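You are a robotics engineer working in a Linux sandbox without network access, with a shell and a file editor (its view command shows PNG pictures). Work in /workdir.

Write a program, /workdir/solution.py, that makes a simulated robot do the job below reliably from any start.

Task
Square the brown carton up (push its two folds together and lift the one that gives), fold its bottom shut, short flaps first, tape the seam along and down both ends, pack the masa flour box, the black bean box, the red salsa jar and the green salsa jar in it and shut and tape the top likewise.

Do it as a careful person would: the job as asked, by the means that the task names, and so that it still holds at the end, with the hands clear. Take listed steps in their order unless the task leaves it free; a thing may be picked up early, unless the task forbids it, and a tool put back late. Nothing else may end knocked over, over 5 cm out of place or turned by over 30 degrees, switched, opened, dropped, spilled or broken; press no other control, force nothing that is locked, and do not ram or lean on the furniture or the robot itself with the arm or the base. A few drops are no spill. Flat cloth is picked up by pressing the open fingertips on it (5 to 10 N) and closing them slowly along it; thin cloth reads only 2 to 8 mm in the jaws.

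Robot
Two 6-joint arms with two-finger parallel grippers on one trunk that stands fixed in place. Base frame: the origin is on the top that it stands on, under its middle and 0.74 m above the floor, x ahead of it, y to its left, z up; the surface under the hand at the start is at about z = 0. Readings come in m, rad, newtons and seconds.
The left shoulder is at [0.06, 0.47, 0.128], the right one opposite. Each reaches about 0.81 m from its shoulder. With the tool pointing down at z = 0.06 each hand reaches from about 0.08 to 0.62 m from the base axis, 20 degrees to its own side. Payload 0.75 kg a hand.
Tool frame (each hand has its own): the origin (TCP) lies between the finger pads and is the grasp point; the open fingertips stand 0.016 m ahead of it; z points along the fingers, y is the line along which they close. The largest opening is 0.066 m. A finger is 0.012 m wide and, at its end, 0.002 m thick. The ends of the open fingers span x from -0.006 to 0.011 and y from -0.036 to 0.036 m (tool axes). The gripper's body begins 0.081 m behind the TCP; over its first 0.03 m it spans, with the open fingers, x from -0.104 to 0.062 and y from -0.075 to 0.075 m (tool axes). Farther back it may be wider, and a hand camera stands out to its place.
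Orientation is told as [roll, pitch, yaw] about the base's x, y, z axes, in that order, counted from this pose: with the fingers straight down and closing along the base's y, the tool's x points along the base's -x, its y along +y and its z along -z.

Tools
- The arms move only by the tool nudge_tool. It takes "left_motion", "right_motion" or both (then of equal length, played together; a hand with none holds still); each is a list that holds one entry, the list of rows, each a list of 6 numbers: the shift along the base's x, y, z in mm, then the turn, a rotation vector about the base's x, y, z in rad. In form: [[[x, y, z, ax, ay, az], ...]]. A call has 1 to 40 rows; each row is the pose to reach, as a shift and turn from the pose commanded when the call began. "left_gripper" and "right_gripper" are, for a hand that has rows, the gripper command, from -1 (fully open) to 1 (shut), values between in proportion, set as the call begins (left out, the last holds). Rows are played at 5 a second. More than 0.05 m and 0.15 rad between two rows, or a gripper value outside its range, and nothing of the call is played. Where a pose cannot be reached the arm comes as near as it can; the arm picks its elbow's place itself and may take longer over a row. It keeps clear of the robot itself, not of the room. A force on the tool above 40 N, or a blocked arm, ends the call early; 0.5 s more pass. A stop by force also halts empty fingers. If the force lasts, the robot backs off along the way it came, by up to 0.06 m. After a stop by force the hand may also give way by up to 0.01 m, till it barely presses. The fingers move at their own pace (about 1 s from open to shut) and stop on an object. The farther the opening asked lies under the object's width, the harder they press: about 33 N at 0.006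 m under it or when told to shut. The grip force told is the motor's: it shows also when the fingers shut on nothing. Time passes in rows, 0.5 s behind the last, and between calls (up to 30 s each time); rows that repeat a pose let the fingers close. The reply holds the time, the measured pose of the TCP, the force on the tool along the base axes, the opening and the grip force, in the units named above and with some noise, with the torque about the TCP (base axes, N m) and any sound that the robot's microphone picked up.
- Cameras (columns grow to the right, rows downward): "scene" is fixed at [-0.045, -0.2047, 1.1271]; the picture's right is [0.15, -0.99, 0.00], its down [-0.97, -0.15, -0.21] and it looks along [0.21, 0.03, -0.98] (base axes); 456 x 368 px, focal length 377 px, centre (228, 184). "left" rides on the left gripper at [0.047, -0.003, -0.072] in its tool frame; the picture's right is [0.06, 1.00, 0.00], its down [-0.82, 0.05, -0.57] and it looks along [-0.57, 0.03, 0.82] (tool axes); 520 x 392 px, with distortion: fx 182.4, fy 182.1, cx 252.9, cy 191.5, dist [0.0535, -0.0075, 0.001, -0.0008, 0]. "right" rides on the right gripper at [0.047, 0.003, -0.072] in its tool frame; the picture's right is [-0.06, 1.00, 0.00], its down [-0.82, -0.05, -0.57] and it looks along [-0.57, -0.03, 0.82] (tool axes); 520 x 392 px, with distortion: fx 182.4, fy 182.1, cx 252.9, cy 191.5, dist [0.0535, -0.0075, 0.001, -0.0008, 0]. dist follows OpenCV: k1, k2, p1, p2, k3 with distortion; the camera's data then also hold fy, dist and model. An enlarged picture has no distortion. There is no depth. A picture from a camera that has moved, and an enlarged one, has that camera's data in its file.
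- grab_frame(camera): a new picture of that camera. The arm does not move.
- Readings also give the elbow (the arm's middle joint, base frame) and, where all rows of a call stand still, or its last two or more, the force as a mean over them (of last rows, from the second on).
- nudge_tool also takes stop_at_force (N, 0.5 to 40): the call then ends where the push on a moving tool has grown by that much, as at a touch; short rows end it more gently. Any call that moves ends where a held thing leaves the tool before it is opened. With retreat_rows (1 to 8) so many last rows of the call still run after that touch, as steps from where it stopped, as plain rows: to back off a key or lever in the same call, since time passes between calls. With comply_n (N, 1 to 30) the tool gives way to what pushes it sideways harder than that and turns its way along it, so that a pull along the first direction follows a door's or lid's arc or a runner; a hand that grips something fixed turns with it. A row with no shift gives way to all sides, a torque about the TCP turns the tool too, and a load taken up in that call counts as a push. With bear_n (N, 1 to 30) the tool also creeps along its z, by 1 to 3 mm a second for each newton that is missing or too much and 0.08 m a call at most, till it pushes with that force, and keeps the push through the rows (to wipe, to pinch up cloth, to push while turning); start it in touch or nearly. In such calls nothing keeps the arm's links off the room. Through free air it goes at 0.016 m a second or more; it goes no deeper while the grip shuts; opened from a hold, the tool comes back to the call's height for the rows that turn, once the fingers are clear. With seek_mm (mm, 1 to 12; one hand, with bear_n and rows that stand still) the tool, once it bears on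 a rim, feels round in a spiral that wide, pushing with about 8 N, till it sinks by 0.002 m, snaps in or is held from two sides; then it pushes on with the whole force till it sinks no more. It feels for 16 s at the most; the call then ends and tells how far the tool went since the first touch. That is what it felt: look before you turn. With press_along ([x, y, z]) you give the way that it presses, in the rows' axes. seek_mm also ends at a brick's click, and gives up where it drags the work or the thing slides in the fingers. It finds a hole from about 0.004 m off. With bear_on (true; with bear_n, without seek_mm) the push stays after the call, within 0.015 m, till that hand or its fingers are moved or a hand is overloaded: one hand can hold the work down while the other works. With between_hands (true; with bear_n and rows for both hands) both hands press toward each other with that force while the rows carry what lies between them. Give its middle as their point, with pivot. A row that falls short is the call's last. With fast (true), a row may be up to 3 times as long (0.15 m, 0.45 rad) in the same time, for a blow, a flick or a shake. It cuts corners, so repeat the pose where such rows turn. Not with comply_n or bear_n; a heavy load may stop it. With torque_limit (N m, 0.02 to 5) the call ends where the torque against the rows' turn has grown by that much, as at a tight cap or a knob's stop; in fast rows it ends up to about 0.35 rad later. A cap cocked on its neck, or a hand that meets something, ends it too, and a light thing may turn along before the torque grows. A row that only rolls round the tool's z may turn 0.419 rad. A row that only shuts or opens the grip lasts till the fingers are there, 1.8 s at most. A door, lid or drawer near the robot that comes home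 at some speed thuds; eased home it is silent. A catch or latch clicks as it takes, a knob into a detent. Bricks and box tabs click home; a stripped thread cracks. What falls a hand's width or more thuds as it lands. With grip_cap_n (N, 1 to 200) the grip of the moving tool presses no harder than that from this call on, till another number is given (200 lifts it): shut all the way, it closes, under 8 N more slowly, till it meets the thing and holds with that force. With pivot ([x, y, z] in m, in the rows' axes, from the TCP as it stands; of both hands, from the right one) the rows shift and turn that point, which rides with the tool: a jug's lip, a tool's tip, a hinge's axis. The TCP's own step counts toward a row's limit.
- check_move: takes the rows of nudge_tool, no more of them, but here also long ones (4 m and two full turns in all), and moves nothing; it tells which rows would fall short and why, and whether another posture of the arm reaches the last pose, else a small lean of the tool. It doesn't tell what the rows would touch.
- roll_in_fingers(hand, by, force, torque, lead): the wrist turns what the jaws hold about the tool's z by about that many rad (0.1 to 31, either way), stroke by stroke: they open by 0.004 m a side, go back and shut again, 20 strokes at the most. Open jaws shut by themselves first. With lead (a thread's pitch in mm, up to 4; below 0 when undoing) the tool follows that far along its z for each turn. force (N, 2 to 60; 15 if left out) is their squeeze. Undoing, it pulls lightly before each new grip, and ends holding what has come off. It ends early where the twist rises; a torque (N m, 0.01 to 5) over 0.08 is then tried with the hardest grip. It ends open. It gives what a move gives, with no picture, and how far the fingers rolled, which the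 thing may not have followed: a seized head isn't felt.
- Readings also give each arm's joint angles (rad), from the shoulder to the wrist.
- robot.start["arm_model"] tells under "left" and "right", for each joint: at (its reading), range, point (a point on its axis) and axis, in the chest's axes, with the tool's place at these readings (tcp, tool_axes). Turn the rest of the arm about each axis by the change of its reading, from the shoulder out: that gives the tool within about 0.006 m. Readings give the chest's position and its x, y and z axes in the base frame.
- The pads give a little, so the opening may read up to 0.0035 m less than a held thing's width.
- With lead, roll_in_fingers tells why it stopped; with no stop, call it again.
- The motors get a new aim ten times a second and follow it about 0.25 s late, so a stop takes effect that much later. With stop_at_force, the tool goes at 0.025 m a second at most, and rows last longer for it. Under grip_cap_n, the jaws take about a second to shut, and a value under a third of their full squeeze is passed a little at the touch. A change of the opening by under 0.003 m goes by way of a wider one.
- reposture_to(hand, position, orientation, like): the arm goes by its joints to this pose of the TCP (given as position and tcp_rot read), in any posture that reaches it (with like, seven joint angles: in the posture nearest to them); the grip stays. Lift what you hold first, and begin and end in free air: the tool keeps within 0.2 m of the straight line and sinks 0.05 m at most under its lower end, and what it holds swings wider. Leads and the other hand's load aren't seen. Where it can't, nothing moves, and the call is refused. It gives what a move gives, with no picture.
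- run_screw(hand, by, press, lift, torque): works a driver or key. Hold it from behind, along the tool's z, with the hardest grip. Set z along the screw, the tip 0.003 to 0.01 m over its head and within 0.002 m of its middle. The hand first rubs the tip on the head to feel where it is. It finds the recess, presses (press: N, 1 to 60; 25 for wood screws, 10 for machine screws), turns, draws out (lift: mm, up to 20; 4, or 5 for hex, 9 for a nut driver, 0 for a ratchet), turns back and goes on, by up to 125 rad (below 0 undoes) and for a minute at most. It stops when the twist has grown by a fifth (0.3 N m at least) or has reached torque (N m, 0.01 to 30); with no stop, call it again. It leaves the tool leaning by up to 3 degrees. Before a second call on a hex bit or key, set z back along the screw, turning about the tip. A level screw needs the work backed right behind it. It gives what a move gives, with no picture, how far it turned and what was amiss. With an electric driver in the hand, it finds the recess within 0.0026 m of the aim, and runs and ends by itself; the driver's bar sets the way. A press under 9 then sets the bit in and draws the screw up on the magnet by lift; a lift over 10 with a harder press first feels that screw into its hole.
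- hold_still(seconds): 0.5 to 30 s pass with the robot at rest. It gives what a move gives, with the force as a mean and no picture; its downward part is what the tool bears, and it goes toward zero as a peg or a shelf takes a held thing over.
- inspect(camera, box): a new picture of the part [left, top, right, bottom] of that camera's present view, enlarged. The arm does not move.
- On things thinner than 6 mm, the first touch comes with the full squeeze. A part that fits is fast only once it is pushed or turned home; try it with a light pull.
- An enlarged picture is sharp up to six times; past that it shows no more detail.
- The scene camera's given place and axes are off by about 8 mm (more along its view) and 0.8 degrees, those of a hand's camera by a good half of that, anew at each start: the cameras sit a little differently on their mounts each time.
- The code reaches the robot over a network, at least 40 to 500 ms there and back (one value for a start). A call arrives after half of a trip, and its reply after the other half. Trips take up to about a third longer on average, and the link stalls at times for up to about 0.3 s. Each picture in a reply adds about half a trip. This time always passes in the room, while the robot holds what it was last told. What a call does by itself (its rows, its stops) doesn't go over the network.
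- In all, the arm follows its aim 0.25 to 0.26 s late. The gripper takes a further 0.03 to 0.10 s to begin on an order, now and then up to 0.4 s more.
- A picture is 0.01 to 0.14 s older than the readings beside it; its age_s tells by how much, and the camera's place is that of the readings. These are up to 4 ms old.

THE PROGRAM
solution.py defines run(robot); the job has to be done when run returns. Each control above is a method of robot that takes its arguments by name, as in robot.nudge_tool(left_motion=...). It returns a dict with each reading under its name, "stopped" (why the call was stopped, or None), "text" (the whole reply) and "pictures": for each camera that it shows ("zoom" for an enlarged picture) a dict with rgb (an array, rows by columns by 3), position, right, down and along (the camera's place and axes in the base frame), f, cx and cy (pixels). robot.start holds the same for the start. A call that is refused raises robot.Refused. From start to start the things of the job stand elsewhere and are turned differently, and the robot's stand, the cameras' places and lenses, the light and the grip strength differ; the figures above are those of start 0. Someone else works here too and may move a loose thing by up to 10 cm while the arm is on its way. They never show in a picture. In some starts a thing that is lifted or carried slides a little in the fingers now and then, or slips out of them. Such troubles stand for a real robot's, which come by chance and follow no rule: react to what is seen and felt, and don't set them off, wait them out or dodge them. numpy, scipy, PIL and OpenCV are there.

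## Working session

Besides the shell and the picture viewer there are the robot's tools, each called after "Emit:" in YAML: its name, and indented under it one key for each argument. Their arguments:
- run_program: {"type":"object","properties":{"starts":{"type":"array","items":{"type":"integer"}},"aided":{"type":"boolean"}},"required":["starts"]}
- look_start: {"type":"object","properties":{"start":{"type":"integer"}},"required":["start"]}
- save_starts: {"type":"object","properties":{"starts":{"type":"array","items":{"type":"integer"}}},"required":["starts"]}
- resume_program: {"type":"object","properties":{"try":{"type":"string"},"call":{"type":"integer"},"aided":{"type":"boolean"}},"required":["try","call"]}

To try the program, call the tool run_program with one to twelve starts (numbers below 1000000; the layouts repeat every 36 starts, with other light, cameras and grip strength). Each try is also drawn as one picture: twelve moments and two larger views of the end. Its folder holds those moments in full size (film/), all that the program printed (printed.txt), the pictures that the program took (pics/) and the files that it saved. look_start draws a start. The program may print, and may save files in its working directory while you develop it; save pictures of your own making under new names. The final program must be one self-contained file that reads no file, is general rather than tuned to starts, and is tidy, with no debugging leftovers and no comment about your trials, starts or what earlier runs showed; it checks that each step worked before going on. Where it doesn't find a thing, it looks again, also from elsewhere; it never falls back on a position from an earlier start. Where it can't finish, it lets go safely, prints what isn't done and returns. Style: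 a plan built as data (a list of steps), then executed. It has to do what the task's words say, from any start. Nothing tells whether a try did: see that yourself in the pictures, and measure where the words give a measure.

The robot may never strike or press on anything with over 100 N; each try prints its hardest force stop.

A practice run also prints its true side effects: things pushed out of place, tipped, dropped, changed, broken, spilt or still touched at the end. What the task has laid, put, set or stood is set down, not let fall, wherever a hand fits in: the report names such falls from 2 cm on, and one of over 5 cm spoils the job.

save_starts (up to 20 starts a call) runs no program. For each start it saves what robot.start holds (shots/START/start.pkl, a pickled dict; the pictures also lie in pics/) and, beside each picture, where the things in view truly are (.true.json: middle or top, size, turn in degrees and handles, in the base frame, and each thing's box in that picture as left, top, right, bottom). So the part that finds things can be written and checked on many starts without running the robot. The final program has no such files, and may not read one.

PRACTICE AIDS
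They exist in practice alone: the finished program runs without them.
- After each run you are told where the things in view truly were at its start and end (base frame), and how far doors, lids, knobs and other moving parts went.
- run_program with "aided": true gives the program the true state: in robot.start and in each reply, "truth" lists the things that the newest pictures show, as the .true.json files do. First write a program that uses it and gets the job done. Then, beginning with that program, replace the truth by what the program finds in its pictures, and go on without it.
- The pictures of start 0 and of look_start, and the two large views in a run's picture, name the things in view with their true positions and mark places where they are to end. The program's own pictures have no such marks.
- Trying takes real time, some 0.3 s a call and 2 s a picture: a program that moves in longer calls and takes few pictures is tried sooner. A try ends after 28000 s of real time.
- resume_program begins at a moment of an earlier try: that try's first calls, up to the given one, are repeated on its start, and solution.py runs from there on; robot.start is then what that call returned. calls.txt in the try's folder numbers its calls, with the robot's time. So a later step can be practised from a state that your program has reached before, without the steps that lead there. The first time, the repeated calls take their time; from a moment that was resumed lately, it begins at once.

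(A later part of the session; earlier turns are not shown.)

```bash
cd /workdir && cat dev/things.py
```

```text
# ---- The things ----

MASA, BEANS, RED_JAR, GREEN_JAR = 'masa flour box', 'black bean box', 'red salsa jar', 'green salsa jar'
JARS = (RED_JAR, GREEN_JAR)
GOODS = {MASA: ('yellow', vec(0.085, 0.045, 0.075)), BEANS: ('blue', vec(0.07, 0.04, 0.065)),
         RED_JAR: ('gold', vec(0.054, 0.054, 0.072)), GREEN_JAR: ('gold', vec(0.054, 0.054, 0.072))}
LOOKALIKES = {'card': ('leaflet', 'gun'), 'red or orange': ('leaflet',), 'yellow': JARS, 'gold': (MASA, *JARS), 'blue': ()}

# The carton's frame lies amid its walls, with x along the seam. For each upper flap: the way it folds, how far its
# crease lies from the middle and above it, and its half width.
FLAPS = {'near': (X, 0.105, 0.047, 0.075), 'far': (-X, 0.105, 0.047, 0.075),
         'right': (Y, 0.075, 0.051, 0.105), 'left': (-Y, 0.075, 0.051, 0.105)}
CARD, FLAP, TOP = 0.0035, 0.075, 0.054
ON_FLAPS, ON_BOTTOM = 0.126, 0.0525
BLANK = block((-0.126, -0.181, 0), (0.126, 0.181, 0.01))[None]

# The gun's frame lies amid its roller, with x away from the handle, y toward the roll, and z up when it lies.
HANDLE, ROLL = block((-0.291, 0.026, -0.017), (-0.156, 0.048, 0.016)), vec(-0.103, 0.062, 0)
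GUN = np.array([np.resize(HANDLE, (32, 3)), disc(*ROLL[:2], 0.053, -0.024, 0.024)])
GUN_BALLS = np.array([(0, 0, 0.018, 0.014), (0, 0, -0.018, 0.014), (-0.04, 0.02, 0, 0.035)]
                     + [(x, 0.037, 0, 0.02) for x in (-0.215, -0.245, -0.275)]
                     + [(*(ROLL + 0.026 * heading(a)), 0.032) for a in np.arange(6) * np.pi / 3])


def shape_of(name):
    """The shape of one of the goods at (x, y, turn); of a jar, only the lid."""
    size = GOODS[name][1]
    piece = disc(0, 0, 0.0258, size[2] - 0.01, size[2]) if name in JARS else block(size * (-0.5, -0.5, 0), size * (0.5, 0.5, 1))
    return lambda x: at(flat(x), piece[None])


def blank_shape(x):
    return at(flat(x), BLANK)


def gun_shape(x):
    """The lying gun, by the place of its roll."""
    return at(flat(x, 0.03), GUN - ROLL)


def tube_shape(x):
    """The carton as it lies on a long wall at (x, y, turn), with its short walls raised by an angle."""
    up = 2 * 0.075 * vec(0, -np.cos(x[3]), np.sin(x[3]))
    folds = np.array([0.105 * Y, 0.105 * Y + up, up - 0.105 * Y, -0.105 * Y]) + CARD * Z
    pieces = [[p + end * half * X + out * np.cross(unit(b - a), X) for p in (a, b) for end in (-1, 1) for out in (0, CARD)]
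              for a, b, half in zip(folds, np.roll(folds, -1, 0), (0.122, 0.126, 0.122, 0.126))]
    return at(flat(x), pieces)


def on_flap(name, angle, radius, out=0.0):
    """A point in the carton's frame, this far along a flap that is folded in by some degrees, and this far outside it."""
    d, half, height, _ = FLAPS[name]
    c, s = np.cos(rad(angle)), np.sin(rad(angle))
    return height * Z - half * d + radius * (c * Z + s * d) + out * (s * Z - c * d)


def carton_shape(x, level):
    """The standing carton at (x, y, turn) with its middle at this level; then its shear and its upper flaps' angles."""
    pieces = []
    for (name, (d, half, height, width)), angle in zip(FLAPS.items(), x[4:]):
        ends = [side * np.cross(Z, d) for side in (-1, 1)]
        pieces.append([end * (width + CARD) + z * Z - (half + out) * d for end in ends for z in (-level, height) for out in (0, CARD)])
        pieces.append([end * width + on_flap(name, angle, r, out) for end in ends for r in (0, FLAP) for out in (0, CARD)])
    if level == ON_BOTTOM:
        pieces.append(block((-0.105, -0.075, -level), (0.105, 0.075, -0.045)))
    return at(flat(x, level), np.array(pieces) @ np.array([[1, 0, 0], [x[3], 1, 0], [0, 0, 1]]))


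SPOT = vec(0.228, 0.015, rad(23))
REST = {'left': vec(-0.55, -0.55, 1.95, 0, 1.55, 0), 'right': vec(0.35, -0.75, 2.1, 0, 1.6, 0)}
# Places from which a hand looks down on the table.
STATIONS = (('left', vec(0.27, 0.08, 0.3)), ('right', vec(0.27, -0.3, 0.3)), ('left', vec(0.42, 0.45, 0.3)),
            ('left', vec(0.17, 0.12, 0.26)), ('right', vec(0.2, -0.15, 0.26)), ('right', vec(0.35, -0.15, 0.3)))


class Job(Rig):
    """The robot together with what it knows of the things on the table."""

    def __init__(self, robot):
        super().__init__(robot)
        self.places, self.pieces, self.packed, self.stuck = {}, {}, [], set()
        self.blank = self.tube = self.carton = self.flaps = self.gun_home = self.gun_grip = None
        self.pressed = False

    def note(self, name, place, pieces, box, size):
        self.places[name], self.pieces[name], self.boxes[name] = place, pieces, (box, vec(*size))

    def forget(self, *names):
        for name in names:
            self.pieces.pop(name, None)
            self.boxes.pop(name, None)

    def sight(self, views, colour, without=()):
        return Sight(views, colour, [self.pieces[n] for n in LOOKALIKES[colour] if n in self.pieces and n not in without])

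    def rest(self):
        for arm in sorted(self.arms.values(), key=lambda arm: -arm.T[2, 3]):
            self.travel(arm, REST[arm.side])

    def watch(self, arm, target):
        """Takes a free hand to where its camera looks down on a place from the arm's own side."""
        for turn in (0, -0.3, 0.3, -0.6, 0.6):
            eye = vec(*target[:2], 0.35) + 0.25 * heading(bearing(SHOULDER[arm.side] - target) + turn)
            R = sighting(target - eye, 0, 0.4)
            q = ik(arm.side, pose(eye - R @ self.mounts[arm.side][:3, 3], R))
            if margin(q) > 0.1 and self.space(arm).gaps(q).min() > 0.02:
                return self.travel(arm, q, gap=OPEN)

    def search(self, what, near, find, arms=None):
        """Gathers views, from the stations nearest to a place first, until `find` is content with them."""
        sides = [arm.side for arm in arms or self.arms.values()]
        for side in sides:
            self.travel(self.arms[side], REST[side])
        region = corners((0.22, -0.1, 0.03), vec(0.26, 0.45, 0.03))
        views = [self.look('scene', np.vstack([region, corners(near, 0.1)]))]
        for side, p in sorted((s for s in STATIONS if s[0] in sides), key=lambda station: np.linalg.norm(station[1] - near)):
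            self.travel(self.arms[side], pose(p, DOWN), gap=OPEN)
            views.append(self.look(side, corners(p * (1, 1, 0), vec(0.3, 0.6, 0))))
            self.travel(self.arms[side], REST[side])
            if find(views):
                return
        raise Trouble('%s could not be found' % what)

    # The goods

    def note_good(self, name, x):
        size = GOODS[name][1]
        box = (0, 0, size[2] / 2 - 0.022, 0.027) if name in JARS else (*size / 2, 0)
        self.note(name, flat(x), shape_of(name)(x), flat(x, size[2] / 2), box)

    def in_carton(self, x):
        return bool(self.packed) and (abs(at(inv(self.carton), (x[0], x[1], 0))[:2]) < (0.105, 0.075)).all()

    def find_goods(self, views):
        """Finds all goods that are not packed yet; False if one is missing."""
        for names in ((BEANS,), (MASA,), JARS):
            names = [name for name in names if name not in self.packed]
            if not names:
                continue
            (colour, size), shape = GOODS[names[0]], shape_of(names[0])
            sight, found = self.sight(views, colour, JARS), []
            for x in sight.search(shape, size[2], size[0], [0] if names[0] in JARS else np.arange(6) * np.pi / 6):
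                if sight.match(shape(x)) > 0.6 and not self.in_carton(x) and all(np.hypot(*(x - y)[:2]) > 0.04 for y in found):
                    found.append(x)
            if len(found) < len(names):
                return False
            reds = Sight(views, 'red')
            found = sorted(found[:len(names)], key=lambda x: -sum(
                (m.clip(0) * view.outline(disc(x[0], x[1], 0.027, 0, 0.06)[None])).sum() for view, m in zip(views, reds.maps)))
            for name, x in zip(names, found):
                self.note_good(name, x)
        return True

    def survey_goods(self, near):
        self.search('one of the goods', near, self.find_goods)

    def see_good(self, arm, name):
        """Measures one of the goods from the hand above it; False if it is not where it was."""
        (colour, size), shape, place = GOODS[name], shape_of(name), self.places[name]
        view = self.look(arm.side, corners(at(place, size[2] * Z), vec(0.07, 0.07, 0)))
        for views in ([view], [view, None]):
            sight = self.sight([v or self.look('scene', corners(place[:3, 3], 0.1)) for v in views], colour, [name])
            x = sight.fit(shape, ground(place), (0.008, 0.008, 0.15))
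            if sight.match(shape(x)) > 0.8 and apart(flat(x), place)[0] < 0.03:
                self.note_good(name, x)
                return True
        return False

    def see_packed(self, name, foot):
        """Looks whether one of the goods stands in the carton with its foot about here."""
        (colour, size), top = GOODS[name], foot + GOODS[name][1][2] * Z

        def shape(x):
            return shape_of(name)(x).clip((-9, -9, size[2] - 0.01)) + foot[2] * Z

        sight = self.sight([self.look('scene', corners(top, 0.08))], colour, [name])
        x = sight.fit(shape, (*foot[:2], ground(self.carton)[2]), (0.005, 0.005, 0.1))
        if sight.match(shape(x)) < 0.3 or np.hypot(*(x - foot)[:2]) > 0.025:
            return False
        self.packed.append(name)
        self.pieces[name] = shape_of(name)(x) + foot[2] * Z
        return True

    # The gun

    def note_gun(self, G):
        self.note('gun', G, at(G, GUN), G @ pose((-0.073, 0.052, 0)), (0.086, 0.064, 0.029, 0))
        self.boxes['handle'] = (G @ pose(HANDLE.mean(0)), vec(*np.ptp(HANDLE, axis=0) / 2, 0))

    def find_gun(self, views):
        sight = self.sight(views, 'red or orange')
        for x in sight.search(gun_shape, 0.054, 0.09, np.arange(18) * np.pi / 9):
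            if sight.match(gun_shape(x)) > 0.6 and sight.match(gun_shape(x)[:1]) > 0.4:
                self.note_gun(flat(x, 0.03) @ pose(-ROLL))
                return True
        return False

    def see_gun(self):
        """Measures the lying gun from the right hand above it; False if it is not about where it was."""
        around = self.pieces['gun'].reshape(-1, 3)
        around = around + 0.04 * np.sign(around - around.mean(0))
        sight = self.sight([self.look(name, around) for name in ('right', 'scene')], 'red or orange')
        x = sight.fit(gun_shape, ground(self.places['gun'] @ pose(ROLL)), (0.01, 0.01, 0.08))
        if sight.match(gun_shape(x)) < 0.7 or sight.match(gun_shape(x)[:1]) < 0.7:
            return False
        self.note_gun(flat(x, 0.03) @ pose(-ROLL))
        return True

    def see_gun_grip(self):
        """Measures how the gun has slid and swung between the right fingers."""
        self.look('right', at(self.right.T, corners((0, 0, 0.02), 0.2)))

    # The carton

    def carton_views(self, pieces, watchers):
        """Views of the carton from the scene camera and both hands, of which these go to watch it first."""
        points = pieces.reshape(-1, 3)
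        middle = (points.min(0) + points.max(0)) / 2
        for arm in sorted(watchers, key=lambda arm: -arm.T[2, 3]):
            self.watch(arm, middle)
        around = points + 0.045 * np.sign(points - middle)
        return [self.look(name, around) for name in ('scene', *(arm.side for arm in watchers))]

    def still_there(self, arm, name):
        """Looks whether the carton is where it was last seen."""
        pieces = self.pieces[name]
        around = corners(pieces.mean((0, 1)), 0.25)
        return self.sight([self.look(camera, around) for camera in ('scene', arm.side)], 'card').match(pieces) > 0.7

    def find_blank(self, views):
        sight = self.sight(views, 'card')
        for x in sight.search(blank_shape, 0.01, 0.2, np.arange(-4, 4) * np.pi / 8)[:1]:
            if sight.match(blank_shape(x)) > 0.75:
                self.blank = vec(x[0], x[1], wrap(2 * x[2]) / 2)
                self.note('carton', flat(self.blank), blank_shape(x), flat(x), (0.126, 0.181, 0.011, 0))
                return True
        return False

    def note_tube(self, x):
        self.tube = vec(*x)
        lean = 0.075 * np.cos(x[3])
        self.note('carton', flat(x), tube_shape(x), flat(x) @ pose((0, -lean, 0)), (0.126, 0.108 + abs(lean), 0.007 + 0.15 * np.sin(x[3]), 0))

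    def find_tube(self, views, guess):
        sight = self.sight(views, 'card')
        x = max((sight.fit(tube_shape, guess + (0, dy, 0, 0), (0.015, 0.015, 0.1, 0.15)) for dy in (0, -0.05)),
                key=lambda x: sight.score(tube_shape(x)))
        if sight.match(tube_shape(x)) < 0.75 or not rad(55) < x[3] < rad(125):
            return False
        self.note_tube(x)
        return True

    def note_carton(self, place, flaps):
        """The standing carton's frame, and its upper flaps' angles in the order of FLAPS."""
        self.carton, self.flaps = place, dict(zip(FLAPS, flaps))
        pieces = carton_shape((*ground(place), 0, *flaps), place[2, 3])
        own = at(inv(place), pieces.reshape(-1, 3))
        self.note('carton', place, pieces, place @ pose((own.max(0) + own.min(0)) / 2), (*np.ptp(own, axis=0) / 2, 0))

    def see_carton(self, watchers=None):
        """Measures the standing carton and its upper flaps, beginning with what is expected of them."""
        level, start = self.carton[2, 3], vec(*ground(self.carton), 0, *self.flaps.values())
        sight = self.sight(self.carton_views(self.pieces['carton'], self.arms.values() if watchers is None else watchers), 'card')
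        for reach in (0.015, 0.05):
            x = start.copy()
            x[:3] = sight.fit(lambda y: carton_shape((*y, *x[3:]), level), x[:3], (reach, reach, 6 * reach))
            x = sight.fit(lambda y: carton_shape(y, level), x, (0.005, 0.005, 0.03, 0.04, 15, 15, 15, 15), vec(0, 0, 0, 1, 1, 1, 1, 1) * 0.3)
            if sight.match(carton_shape(x, level)) > 0.8:
                return self.note_carton(flat(x, level), x[4:])
        raise Trouble('the carton does not stand as it should')
```

```bash
cd /workdir && cat dev/steps.py
```

```text
# ---- Hand poses at the work ----

def slant(d, dip):
    """Tool axes with the fingers along the level direction d, dipped by some degrees, and closing level."""
    c, s = np.cos(rad(dip)), np.sin(rad(dip))
    return aim(c * d - s * Z, -s * d - c * Z)


def tips(p, R):
    """The tool pose that has p midway between the fingertips."""
    return pose(p - R @ vec(0.0035, 0, 0.017), R)


def finger(p, R, d, gap=OPEN):
    """The tool pose that has the tip of the finger on the side of d at p."""
    return tips(p - R[:, 1] * np.sign(R[:, 1] @ d) * (gap / 2 + 0.001), R)


def on_wall(p, R, d):
    """The tool pose whose fingertips touch a wall at p with their leading corners, coming along d."""
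    return tips(p - d * 0.005 * abs(R[:, 0] @ d), R)


def clamp(job, middle, axis, half, turns, force=0.0):
    """Poses of both hands that hold the carton between them along an axis that points to the left."""
    pair = []
    for arm, d, R in zip((job.left, job.right), (-axis, axis), turns):
        pair.append(arm.pressing(on_wall(middle - d * half, R, d), force * d))
    return pair


# ---- Clearing the table and packing ----

PARKS = [SHOULDER['left'] * (1, 1, 0) + 0.38 * heading(a) for a in (0.46, 0.2, -0.06, -0.32)]
# Where each of the goods goes in the carton, and the side that the hand camera is on then.
SEATS = {MASA: (-0.05, -0.021, -X), BEANS: (0.052, -0.019, -X), RED_JAR: (-0.044, 0.039, Y), GREEN_JAR: (0.044, 0.039, Y)}


def best_grip(job, arm, name, depths, tilts):
    """The grip on one of the goods, as a tool pose in its frame, that leaves the most room; and that room."""
    space, place, options = job.space(arm, (name, 'table')), job.places[name], [(-1, None)]
    for turn in np.arange(0, 2 * np.pi, np.pi / 12 if name in JARS else np.pi):
        for depth in depths:
            for tilt in tilts:
                grip = pose((0, 0, GOODS[name][1][2] - depth), rz(turn) @ DOWN @ ry(-tilt))
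                joints = [ik(arm.side, shift(place @ grip, up * Z)) for up in (0, 0.075)]
                if min(margin(q) for q in joints) > 0.12 and min(q[2] for q in joints) > 0.4:
                    room = min(0.008, *(space.gaps(q).min() for q in joints))
                    options.append((room - 0.012 * tilt - 0.2 * (depths[0] - depth) - 0.001 * abs(joints[0][5]), grip))
    return max(options, key=lambda option: option[0])


def pick(job, arm, name, depths, tilts):
    """Looks at one of the goods from above and grips it; returns the grip."""
    size = GOODS[name][1]
    for _ in range(3):
        before, grip = job.places[name], best_grip(job, arm, name, depths, tilts)[1]
        if grip is None:
            raise Trouble('the %s is out of reach' % name)
        job.travel(arm, shift(before @ grip, 0.075 * Z), before @ grip, gap=OPEN)
        if not job.see_good(arm, name):
            raise Trouble('the %s is no longer where it was' % name)
        if name in JARS:
            job.places[name][:3, :3] = before[:3, :3]
        if apart(job.places[name], before)[0] < 0.012:
            break
    hold = job.places[name] @ grip
    job.move(arm, shift(hold, 0.045 * Z))
    job.settle(arm)
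    job.move(arm, hold, speed=0.08)
    if arm.T[2, 3] - hold[2, 3] > 0.008:
        raise Trouble('the fingers came down on something by the %s' % name)
    job.grip(arm, 0)
    check_held(arm, name)
    job.forget(name)
    hull = [(x * (size[0] / 2 - 0.024), 0, z, 0.03) for x in (-1, 1) for z in (0.026, size[2] - 0.022)]
    arm.load = np.array([(*at(inv(grip), ball[:3]), ball[3]) for ball in hull])
    arm.burden = vec(0, 0, 0.03, 0.2)
    return grip


def check_held(arm, name):
    if abs(arm.gap + 0.002 - GOODS[name][1][1]) > 0.007:
        raise Trouble('the %s is not between the fingers' % name)


def release(job, arm, gap):
    arm.load, arm.burden = None, np.zeros(4)
    job.grip(arm, gap)


def carry(job, arm, name, to):
    """Sets one of the goods down elsewhere, carrying it low."""
    grip = pick(job, arm, name, (0.02, 0.004), (0, 0.25, 0.5))
    place = pose(to, rz(bearing(to - SHOULDER[arm.side]) - bearing(-grip[:3, 0])))
    job.move(arm, shift(arm.aimed, 0.02 * Z), speed=0.08)
    job.travel(arm, shift(place @ grip, 0.02 * Z), place @ grip)
    check_held(arm, name)
    job.move(arm, place @ grip, speed=0.05)
    release(job, arm, OPEN)
    job.note_good(name, ground(place))
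    job.move(arm, shift(place @ grip, 0.075 * Z))
    if not job.see_good(arm, name):
        raise Trouble('the %s does not stand where it was put' % name)


def survey(job):
    """Finds the goods, the tape gun and the flat carton."""
    job.search('one of the things', vec(0.27, -0.1, 0), lambda views: len(views) > 2 and
               job.find_goods(views) and job.find_gun(views) and job.find_blank(views))
    del job.boxes['unseen things']


def clear_table(job):
    """Parks the goods at the left; the right hand first passes over what the left one cannot reach."""
    def room(p, but=None):
        return min(np.linalg.norm(job.places[name][:3, 3] - p) for name in GOODS if name != but)

    def rating(arm, name):
        return best_grip(job, arm, name, (0.02, 0.004), (0, 0.25, 0.5))[0]

    for _ in range(2 * len(GOODS)):
        waiting = [name for name in GOODS if job.places[name][0, 3] < 0.3 or job.places[name][1, 3] < 0.31]
        if not waiting:
            return
        job.travel(job.right, REST['right'])
        name = max(waiting, key=lambda name: rating(job.left, name) + 0.03 * job.places[name][1, 3])
        if rating(job.left, name) < -0.02:
            name = max(waiting, key=lambda name: rating(job.right, name))
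            job.travel(job.left, REST['left'])
            between = [vec(x, y, 0) for x in (0.22, 0.17, 0.27) for y in (0.02, 0.06, -0.02)]
            carry(job, job.right, name, max(between, key=lambda p: min(room(p, name), 0.13)))
            job.travel(job.right, REST['right'])
        carry(job, job.left, name, max(PARKS, key=lambda p: min(room(p, name), 0.085)))
    raise Trouble('the table could not be cleared')


def pack(job, name):
    """Lowers one of the goods into its seat in the carton, and looks that it stands there."""
    arm, (x, y, side), (colour, size) = job.left, SEATS[name], GOODS[name]
    job.watch(job.right, job.carton[:3, 3])
    grip = pick(job, arm, name, (0.002,), (0,))
    C = job.carton
    seat = pose(at(C, (x, y, size[2] - 0.047)), C[:3, :3] @ aim(-Z, side))
    way = [pose(at(C, (0.6 * x, 0.1, 0.195)), rot(C[:3, 0], rad(-15)) @ seat[:3, :3]),
           shift(seat, 0.105 * Z + 0.02 * C[:3, 1]), shift(seat, 0.08 * Z)]
    job.move(arm, shift(arm.aimed, 0.1 * Z), speed=0.1)
    job.travel(arm, *way, seat)
    job.move(arm, *way[1:], speed=0.1)
    job.settle(arm)
    check_held(arm, name)
    job.move(arm, seat, speed=0.06)
    if arm.T[2, 3] - seat[2, 3] > 0.025:
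        job.move(arm, *way[::-1], speed=0.1)
        raise Trouble('the %s does not go down into the carton' % name)
    release(job, arm, size[1] + 0.005)
    job.move(arm, *way[::-1])
    job.watch(arm, C[:3, 3])
    if not job.see_packed(name, at(C, (x, y, -0.045))):
        raise Trouble('the %s does not stand in the carton' % name)


# ---- Making up the carton ----

BLANK_SPOT = vec(0.215, 0.06, 0)


def slide_path(job, start, goal):
    """Places (x, y, turn) through which the flat carton can slide without meeting anything."""
    posts = [(0, 0, 0.058)] + [(*at(job.places['gun'], ball[:3])[:2], ball[3] + 0.004) for ball in GUN_BALLS]
    sheet = job.boxes['leaflet'][0]
    posts += [(*at(sheet, (x, 0.133 / -sheet[2, 1], -0.03))[:2], 0.02) for x in np.linspace(-0.21, 0.21, 8)]
    posts, weights = np.array(posts), np.r_[30, [8] * len(GUN_BALLS), [30] * 8]
    n = int(np.linalg.norm((goal - start) * (1, 1, 0.25)) / 0.025) + 2

    def misfit(x):
        way = np.vstack([start, x.reshape(-1, 3), goal])
        out = [np.diff(way, axis=0) * (1, 1, 0.25), np.diff(way, 2, axis=0) * (1, 1, 0.25)]
        for place in way[1:-1]:
            d = abs(at(inv(flat(place)), posts * (1, 1, 0)))[:, :2] - (0.126, 0.181)
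            out.append((np.linalg.norm(d.clip(0), axis=1) + d.max(1).clip(None, 0) - posts[:, 2]).clip(None, 0) * weights)
        return np.concatenate([part.ravel() for part in out])

    t = np.linspace(0, 1, n + 1)[1:-1, None]
    first = start + (goal - start) * t ** (0.4, 1.3, 1)
    return np.vstack([start, least_squares(misfit, first.ravel(), max_nfev=40).x.reshape(-1, 3), goal])


def slide_to_middle(job):
    """Presses the right fingertips on the flat carton and draws it in front of the robot, looking after each stretch."""
    arm = job.right
    for _ in range(7):
        if not job.find_blank(job.carton_views(job.pieces['carton'], [] if job.blank[1] < -0.1 else job.arms.values())):
            job.search('the flat carton', job.places['carton'][:3, 3], job.find_blank)
        if (abs(job.blank - BLANK_SPOT) < (0.015, 0.03, 0.15)).all():
            return
        touch = tips(vec(0, np.interp(job.blank[1], (-0.3, 0), (0.09, -0.05)), 0.0105), aim(-Z, -Y))
        way = [x for x in slide_path(job, job.blank, BLANK_SPOT)[:10] if (flat(x) @ touch)[1, 3] < 0.04]
        poses = [flat(x) @ touch for x in way]
        job.travel(job.left, REST['left'])
        job.travel(arm, shift(poses[0], 0.06 * Z), *poses, gap=OPEN)
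        if not job.still_there(arm, 'carton'):
            job.rest()
            continue
        job.move(arm, shift(poses[0], 0.01 * Z), arm.pressing(poses[0], -8 * Z), speed=0.06)
        job.move(arm, *[arm.pressing(T, -8 * Z + 3 * unit(T[:3, 3] - S[:3, 3])) for S, T in zip(poses, poses[1:])], speed=0.07)
        job.move(arm, shift(arm.T, 0.05 * Z), speed=0.08)
        job.blank = way[-1]
        job.note('carton', flat(way[-1]), blank_shape(way[-1]), flat(way[-1]), (0.126, 0.181, 0.011, 0))
        job.travel(arm, REST['right'])
    raise Trouble('the flat carton did not slide into place')


def square_up(job):
    """Pushes the two folds together with a fingertip each, lifts the right one, and bends the creases past square."""
    left, right = job.left, job.right
    for low_left, low_right in ((0.003, 0.009), (0.002, 0.0075), (0.004, 0.0105), (0.003, 0.009)):
        B = flat(job.blank)
        f, s = B[:3, 0], B[:3, 1]
        turns = [aim(d * np.cos(rad(dip)) - Z * np.sin(rad(dip)), -f) for d, dip in ((-s, 45), (s, 60))]
        errors = np.zeros(2)

        def at_left(y, z):
            return finger(at(B, (0, y, z + errors[0])), turns[0], s, 0.012)

        def at_right(y, z):
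            return finger(at(B, (0, y, z + errors[1])), turns[1], -s)

        def on_arc(angle, radius):
            return at_right(-0.03 - radius * np.cos(rad(angle)), 0.0037 + radius * np.sin(rad(angle)))

        def outside(z):
            return at_left(0.195, z), at_right(-0.195, z)

        job.travel_both([outside(0.04), outside(0)], (0.012, OPEN))
        job.move_both(outside(0.008), speed=0.08)
        job.settle(left, right)
        job.move_both([arm.pressing(T, -7 * Z) for arm, T in zip((left, right), outside(-0.002))], speed=0.03)
        errors += [arm.T[2, 3] - T[2, 3] for arm, T in zip((left, right), outside(0.0007))]
        job.move_both(outside(0.008), (at_left(0.19, low_left), at_right(-0.19, low_right)), speed=0.03)
        job.settle(left, right, within=0.0007, tries=3)
        job.move_both((at_left(0.176, low_left), at_right(-0.175, low_right)), speed=0.03)
        arc = [on_arc(*a) for a in ((8, 0.145), (14, 0.145), (20, 0.145), (26, 0.145), (35, 0.145), (45, 0.145), (60, 0.143),
                                    (70, 0.14), (80, 0.134), (88, 0.12), (93, 0.113))]
        job.move(right, *arc, speed=0.05)
        guess = vec(*at(B, 0.075 * Y)[:2], job.blank[2], np.pi / 2)
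        if job.find_tube(job.carton_views(tube_shape(guess), []) + [job.look(side, tube_shape(guess)) for side in SIDES], guess):
            break
        job.move(right, *arc[::-1], at_right(-0.18, 0.009), speed=0.06)
        job.move_both(outside(0.012), outside(0.06), speed=0.06)
        slide_to_middle(job)
    else:
        raise Trouble('the fold does not give')
    job.move(left, shift(left.aimed, 0.12 * s + 0.015 * Z))
    beyond = [shift(on_arc(a, 0.15 - 0.036 / np.sin(rad(a))), -0.003 * s) for a in (105, 115, 125)]
    job.move(right, *beyond, speed=0.05)
    job.move(right, *beyond[1::-1], on_arc(90, 0.14), on_arc(70, 0.17), on_arc(50, 0.19), speed=0.08)
    job.note_tube(guess - (0, 0.03, 0, 0.12))


def stand_up(job):
    """Holds the tube by its short walls and stands it on its top flaps."""
    if not job.find_tube(job.carton_views(job.pieces['carton'], job.arms.values()), job.tube):
        raise Trouble('the carton is not open')
    T, angle = flat(job.tube), job.tube[3]
    middle, yaw = at(T, CARD * Z + 0.075 * vec(0, -np.cos(angle), np.sin(angle))), job.tube[2] + np.pi / 2
    spot, across = vec(*SPOT[:2], ON_FLAPS), rad(80)

    def held(p, yaw, roll, half=0.106, force=6):
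        u = heading(yaw)
        Q = rot(u, rad(roll))
        return clamp(job, p + 0.035 * Q[:, 2], u, half, [Q @ aim(d, -Z) for d in (-u, u)], force)

    way = [held(middle + 0.02 * Z, yaw, 0, 0.145, 0), held(middle, yaw, 0, 0.13, 0), held(middle, yaw, 0),
           held(middle + 0.07 * Z, yaw, 0), *[held(spot + 0.045 * Z, across, roll) for roll in (30, 60, 90)],
           held(spot, across, 90), held(spot, across, 90, 0.145, 0)]
    job.travel_both(way)
    job.move_both(way[1])
    job.settle(job.left, job.right)
    job.move_both(way[2], speed=0.04)
    job.move_both(*way[3:-2], speed=0.1)
    job.move_both(*way[-2:], speed=0.05)
    job.note_carton(pose(spot, rz(across)), (0, 0, 0, 0))


def crease_short_flaps(job):
    """Folds the short flaps right in once, from both sides, so that they stay half shut."""
    C = job.carton

    def pushed(angle, dip):
        return [C @ tips(on_flap(name, angle, 0.05, 0.005), slant(FLAPS[name][0], dip)) for name in ('far', 'near')]

    way = [pushed(-40, 25)] + [pushed(angle, 35 + 0.2 * angle) for angle in np.linspace(-10, 105, 9)]
    job.travel_both([[shift(T, -0.02 * T[:3, 2]) for T in way[0]]] + way)
    job.move_both(*way, speed=0.08)
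    job.move_both(*way[::-1])
    job.note_carton(C, (50, 50, 0, 0))


def turn_to_spot(job):
    """Holds the standing carton by its short walls and turns its seam away from the robot."""
    start, goal = ground(job.carton), SPOT

    def held(t, up=0.0, half=0.106, force=6):
        x = start + (goal - start) * t
        u = heading(x[2])
        turns = [rz(rad(35) * t) @ rot(u, np.pi / 2) @ aim(d, -Z) for d in (-u, u)]
        return clamp(job, vec(x[0], x[1], ON_FLAPS + 0.005 + up), u, half, turns, force)

    way = [held(0, 0, 0.135, 0), held(0), *[held(t, 0.012) for t in np.linspace(0, 1, 7)], held(1), held(1, 0, 0.13, 0)]
    job.travel_both(way)
    job.move_both(way[1], speed=0.04)
    job.move_both(*way[2:-2], speed=0.1)
    job.move_both(*way[-2:], speed=0.05)
    job.note_carton(flat(SPOT, ON_FLAPS), job.flaps.values())
```

```bash
cd /workdir && cat dev/steps2.py dev/plan.py
```

```text
def turn_over(job):
    """Holds the carton by its long walls and turns it onto its taped bottom."""
    C = job.carton
    s = C[:3, 1]

    def held(level, roll, dip, half=0.076, force=8):
        turns = [rot(s, rad(roll + lead)) @ aim(d, Z) @ ry(rad(-dip)) for d, lead in ((-s, 25), (s, 0))]
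        return clamp(job, vec(*C[:2, 3], level) - 0.012 * rot(s, rad(roll))[:, 2], s, half, turns, force)

    way = [held(ON_FLAPS, 0, 15, 0.11, 0), held(ON_FLAPS, 0, 15), *[held(0.185, roll, 0) for roll in range(0, 181, 30)],
           held(0.085, 180, -15), held(ON_BOTTOM - 0.003, 180, -15), held(ON_BOTTOM, 180, -15, 0.1, 0)]
    job.travel_both(way)
    job.settle(job.left, job.right)
    job.move_both(way[1], speed=0.04)
    job.move_both(*way[2:-2], speed=0.1)
    job.move_both(*way[-2:], speed=0.05)
    job.note_carton(flat(ground(C), ON_BOTTOM), (0, 0, 0, 0))
    job.stuck = set()


def spread(job, names):
    """Bends two facing flaps outward, so that they leave room for the hand."""
    C = job.carton
    back, tilts, end = (Y, (15, 22), -90) if 'left' in names else (-X, (0, 15), -52)

    def pushed(angle, up=0.0):
        return [C @ tips(on_flap(name, angle, 0.058, -0.006) + up * Z, aim(rot(np.cross(FLAPS[name][0], Z), rad(tilt)) @ -Z, back))
                for name, tilt in zip(names, tilts)]

    way = [pushed(20, 0.04)] + [pushed(angle) for angle in np.linspace(20, end, 8)]
    job.travel_both(way)
    job.settle(job.left, job.right)
    job.move_both(*way[1:], speed=0.06)
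    job.move_both(*way[-2:2:-1], way[0])
    job.note_carton(C, [0.4 * end if name in names else angle for name, angle in job.flaps.items()])


def open_wide(job):
    """Bends all four top flaps outward."""
    job.see_carton()
    for names, least in ((('left', 'right'), -25), (('far', 'near'), -6)):
        if max(job.flaps[name] for name in names) > least:
            job.rest()
            spread(job, names)
    job.see_carton()
    if max(job.flaps['left'], job.flaps['right']) > -25:
        raise Trouble('the long flaps do not stay open')


# ---- Shutting ----

def fold_short_flaps(job):
    """Folds a short flap in with a finger of each hand; the left hand then holds both down."""
    left, right, C = job.left, job.right, job.carton
    if job.flaps['right'] > 30:
        return

    def far(angle, up=0.0):
        radius, y = np.interp(angle, (15, 55), (0.06, 0.069)), np.interp(angle, (15, 42), (0.01, 0.02))
        return C @ finger(on_flap('far', angle, radius, 0.001) + (0, y, up - 0.001), slant(-Y, 90), X)

    def near(angle, up=0.0):
        radius = np.interp(angle, (-10, 40), (0.058, 0.035))
        return C @ finger(on_flap('near', angle, radius, 0.001) + (0, -0.038, up - 0.001), slant(Y, 90), X)

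    angles = [(-32, -24), (-10, -10), (15, 10), (42, 35)]
    angles = [a for a in angles if a[0] > min(job.flaps['far'], job.flaps['near']) - 32] or angles[-1:]
    way = [(far(angles[0][0], 0.035), near(angles[0][1] - 5, 0.04))] + [(far(a), near(b)) for a, b in angles]
    way += [(far(55), near(55)), (far(70), near(75, -0.002)), (far(82), near(96, -0.006)), (far(90, -0.014), near(96, -0.008))]
    job.travel_both(way)
    job.settle(left, right)
    job.move_both(*way[1:], speed=0.05)
    job.move(right, near(55), shift(near(35, 0.045), -0.012 * C[:3, 0]))
    job.move(left, far(90, -0.026), speed=0.05)
    if left.T[2, 3] > far(90, 0.005)[2, 3]:
        raise Trouble('the short flaps are not shut')
    job.note_carton(C, (90, 90, job.flaps['right'], job.flaps['left']))
    job.pressed = True


def fold_long_flaps(job):
    """Folds the right flap over the short ones and holds it down while the left hand folds the other."""
    left, right, C = job.left, job.right, job.carton

    def pushed(name, angle, radius, dip):
        return C @ tips(on_flap(name, angle, radius, 0.004) - 0.001 * Z, slant(FLAPS[name][0], dip))

    def sweep(name):
        return np.linspace(max(job.flaps[name] - 28, -72), 102, 14)

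    way = [pushed('right', angle, np.interp(angle, (0, 45, 90), (0.058, 0.062, 0.05)), 18) for angle in sweep('right')]
    job.travel(right, shift(way[0], -0.02 * C[:3, 1]), *way, gap=OPEN)
    hold = pushed('right', 90, 0.045, 18)
    job.move(right, *way, right.pressing(hold, -12 * Z), speed=0.06)
    if right.T[2, 3] - hold[2, 3] > 0.015:
        raise Trouble('the right flap is not shut')
    job.note_carton(C, (90, 90, 90, job.flaps['left']))
    if job.pressed:
        job.move(left, shift(left.aimed, 0.06 * Z), shift(left.aimed, 0.125 * Z + 0.03 * C[:3, 1]))
    way = [pushed('left', angle, 0.057, 61) for angle in sweep('left')]
    beside = shift(way[0], 0.02 * C[:3, 1])
    job.travel(left, shift(beside, 0.06 * Z), beside, *way)
    job.move(left, beside, speed=0.1)
    job.move(left, *way, left.pressing(way[-1], -6 * Z), speed=0.06)
    job.move(left, pushed('left', 70, 0.057, 61), pushed('left', 45, 0.057, 61), shift(pushed('left', 30, 0.057, 61), 0.04 * Z))
    job.note_carton(C, (90, 90, 90, 42))
    press_seam(job, -0.055)
    job.move(right, shift(hold, 0.015 * Z), shift(hold, 0.04 * Z - 0.08 * C[:3, 1]))
    job.see_carton([right])
    if min(job.flaps.values()) < 60:
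        raise Trouble('a flap stands open')


def press_seam(job, x):
    """Presses the two left fingertips on the long flaps, one on each side of the seam."""
    arm, C = job.left, job.carton
    R = aim(rot(Y, rad(-7)) @ -Z, X) if x < 0 else aim(-Z, -X)
    aside = FLAP / 2 * (np.sin(rad(job.flaps['right'])) - np.sin(rad(job.flaps['left'])))
    way = [C @ tips(vec(x, y, TOP + up), rot(X, rad(-tilt)) @ R) for y, up, tilt in ((aside, 0.07, 16), (aside, 0.045, 9), (0, -0.001, 0))]
    job.travel(arm, *way, gap=OPEN)
    job.settle(arm)
    job.move(arm, way[1], arm.pressing(way[2], -16 * Z), speed=0.06)
    if abs(arm.T[2, 3] - way[2][2, 3]) > 0.01:
        raise Trouble('the long flaps are not shut')
    job.note_carton(C, (90, 90, 90, 90))
    job.pressed = True


def leave_seam(job):
    arm, start = job.left, job.left.T
    job.move(arm, shift(start, 0.01 * Z), speed=0.05)
    job.move(arm, *[shift(start, job.carton[:3, :3] @ by) for by in ((0, 0.01, 0.04), (0.018, 0.07, 0.055), (0.03, 0.18, 0.08))])
    job.pressed = False


# ---- Taping ----

GUN_GRIP = pose((-0.175, 0.037, -0.004), aim(-Z, -X))
# Where the roller lands, in the carton's frame; the way that the card faces there; how the handle leans.
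FAR_END = [(vec(0.12, 0, z), X, -15) for z in (0.005, 0.023, 0.04)]
SEAM = [(vec(x, 0, 0.066), Z, np.interp(x, (-0.1, 0.02), (30, -5))) for x in 0.09625 - 0.0175 * np.arange(12)]
NEAR_END = [(vec(-0.12, 0, z), -X, 55) for z in (0.04, 0.023, 0.005)]


def gun_at(job, p, lean):
    """The tool pose that has the roller at p, and the handle leaning toward the near end by some degrees."""
    turn = rz(np.interp(p[0], (0, 0.1), (0, rad(-8)))) @ ry(rad(-lean))
    return job.carton @ pose(p + 0.005 * Y, turn @ np.column_stack([-Z, X, -Y])) @ job.gun_grip


def gun_way(job, G):
    """Tool poses that tip the lying gun up over its roller's edge and bring it, hanging, beside the carton."""
    edge = pose(at(G, (0.012, 0, -0.029)))
    way = [shift(edge, up * Z) @ pose(0, rot(G[:3, 1], rad(angle))) @ inv(edge) @ G @ job.gun_grip
           for angle, up in ((0, 0), (15, 0.002), (30, 0.002), (45, 0.003), (60, 0.01))]
    beside = gun_at(job, vec(0.02, -0.15, 0.15 - job.carton[2, 3]), 0)
    return way + [shift(blend(way[-1], beside, 0.25), 0.015 * Z), beside]


def take_gun(job):
    """Looks at the lying gun from above, grips its handle and raises it."""
    arm = job.right
    job.gun_grip = GUN_GRIP
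    for _ in range(4):
        G = job.places['gun']
        job.travel(arm, shift(G @ GUN_GRIP, 0.08 * Z), *gun_way(job, G), gap=0.05)
        if not job.see_gun():
            job.search('the tape gun', G[:3, 3], job.find_gun, [arm])
        elif apart(job.places['gun'] @ GUN_GRIP, G @ GUN_GRIP)[0] < 0.012:
            break
    job.gun_home = job.places['gun']
    way = gun_way(job, job.gun_home)
    job.move(arm, shift(way[0], 0.04 * Z))
    job.settle(arm)
    job.move(arm, way[0], speed=0.08)
    job.grip(arm, 0)
    check_gun(job)
    job.forget('gun', 'handle')
    arm.load, arm.burden = np.c_[at(inv(GUN_GRIP), GUN_BALLS[:, :3]), GUN_BALLS[:, 3]], vec(-0.06, 0, 0, 0.3)
    job.move(arm, *way[1:5], speed=0.1)
    arm.burden = vec(-0.06, 0, 0, 0.45)
    job.move(arm, *way[5:])


def check_gun(job):
    if abs(job.right.gap - 0.022) > 0.005:
        raise Trouble('the tape gun is not between the fingers')


def dab(job, p, normal, lean):
    """Presses the roller down on one place until tape is heard to come off the roll; False if it never is."""
    arm, roller = job.right, inv(job.gun_grip)[:3, 3]
    along = np.cross(normal, Y)
    for force, aside, ahead in ((5, 0, 0), (7, -0.005, 0.004), (7, 0.007, -0.004)):
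        force += 2 * normal[2]
        spot = p + aside * Y + ahead * along
        off = gun_at(job, spot + 0.007 * normal, lean)
        on = arm.pressing(gun_at(job, spot - 0.001 * force * normal[0] * X, lean), -force * job.carton[:3, :3] @ normal, roller)
        job.move(arm, off, on, on, off, speed=0.06, spin=0.4)
        check_gun(job)
        if 'rip' in job.heard:
            return True
    return False


def lay(job, places, may_miss):
    """Sticks the tape down on a row of places."""
    for p, normal, lean in places:
        if tuple(p) not in job.stuck and dab(job, p, normal, lean):
            job.stuck.add(tuple(p))
    if sum(tuple(p) not in job.stuck for p, _, _ in places) > may_miss:
        raise Trouble('the tape does not stick')


def tape(job):
    """Lays one strip up the far wall, along the seam and down the near wall, and tears it off."""
    arm = job.right

    def guide(*stops, speed=0.1):
        job.move(arm, *[gun_at(job, vec(x, y, z), lean) for x, y, z, lean in stops], speed=speed, spin=0.5)

    job.see_gun_grip()
    guide((0.06, -0.13, 0.08, 0), (0.13, -0.04, 0.078, 0), (0.133, 0, 0.05, -5), (0.133, 0, 0.005, -15))
    job.settle(arm)
    lay(job, FAR_END, 1)
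    guide((0.127, 0, 0.058, -10), (0.12, 0, 0.075, -3), (0.098, 0, 0.074, -5), speed=0.06)
    lay(job, SEAM[:5], 1)
    leave_seam(job)
    lay(job, SEAM[5:], 1)
    press_seam(job, 0.05)
    guide((-0.1, 0, 0.075, 35), (-0.126, 0, 0.072, 50), (-0.127, 0, 0.045, 55), speed=0.06)
    lay(job, NEAR_END, 1)
    guide((-0.135, 0, 0.003, 55), (-0.145, 0, 0.003, 30), (-0.16, 0, 0.003, 15), (-0.16, -0.12, 0.05, 15), speed=0.06)
    if 'snap' not in job.heard:
        raise Trouble('the tape was not heard to part')
    guide((-0.1, -0.15, 0.06, 10))
    leave_seam(job)


def put_gun_back(job):
    """Lays the gun down where it was taken from."""
    arm = job.right
    if arm.load is not None:
        job.see_gun_grip()
        way = gun_way(job, shift(job.gun_home, 0.001 * Z))
        job.move(arm, *way[:3:-1])
        arm.burden = vec(-0.06, 0, 0, 0.3)
        job.move(arm, *way[3::-1], speed=0.08)
        release(job, arm, 0.05)
        job.note_gun(job.gun_home)
        job.move(arm, shift(way[0], 0.08 * Z))
    if not job.see_gun() or apart(job.places['gun'], job.gun_home)[0] > 0.035:
        raise Trouble('the tape gun does not lie in its place')


# ---- The plan ----

def back_off(job):
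    """Lays down what the hands hold and takes them clear of the work."""
    for arm in job.arms.values():
        job.anchor(arm, arm.q)
    if job.right.load is not None and job.right.gap > 0.01 and 'gun' not in job.boxes:
        job.move(job.right, shift(job.right.aimed, 0.03 * Z), speed=0.06)
        put_gun_back(job)
    for arm in job.arms.values():
        release(job, arm, OPEN)
        job.move(arm, shift(arm.aimed, 0.02 * Z - 0.04 * arm.aimed[:3, 2]), speed=0.08)
    job.pressed = False
    job.rest()


def hold_seam(job):
    if not job.pressed:
        job.see_carton()
        press_seam(job, -0.055)


SHUT = [(Job.see_carton,), (fold_short_flaps,), (fold_long_flaps,)]
TAPE = [(hold_seam,), (take_gun,), (tape,)]

# Each stage is a list of steps with their arguments. After trouble the hands back off and the stage begins again.
PLAN = [
    ('calibrate the arms and cameras', [(calibrate,)]),
    ('find the things', [(survey,)]),
    ('clear the table', [(clear_table,)]),
    ('square the carton up', [(slide_to_middle,), (square_up,)]),
    ('stand the carton on its top', [(stand_up,)]),
    ('crease the short bottom flaps', [(Job.see_carton,), (crease_short_flaps,), (turn_to_spot,)]),
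    ('shut the bottom', SHUT),
    ('tape the bottom', TAPE),
    ('put the tape gun back', [(put_gun_back,)]),
    ('turn the carton over', [(Job.see_carton,), (turn_over,)]),
    ('open the top', [(open_wide,)]),
    *[('pack the ' + name, [(pack, name)]) for name in GOODS],
    ('shut the top', SHUT),
    ('tape the top', TAPE),
    ('put the tape gun back', [(put_gun_back,)]),
    ('take the hands clear', [(Job.rest,)]),
]
ATTEMPTS = 4


def perform(job, what, steps):
    """Runs one stage; False if it fails every time."""
    for _ in range(ATTEMPTS):
        try:
            for step, *args in steps:
                step(job, *args)
            return True
        except Trouble as trouble:
            print('Could not %s: %s.' % (what, trouble))
        try:
            back_off(job)
        except Trouble as trouble:
            print('Could not back off: %s.' % trouble)
    return False


def run(robot):
    job = Job(robot)
    for i, (what, steps) in enumerate(PLAN):
        if not perform(job, what, steps):
            print('Not done: %s.' % '; '.join(what for what, _ in PLAN[i:]))
            return
    print('The carton is packed and taped.')
```

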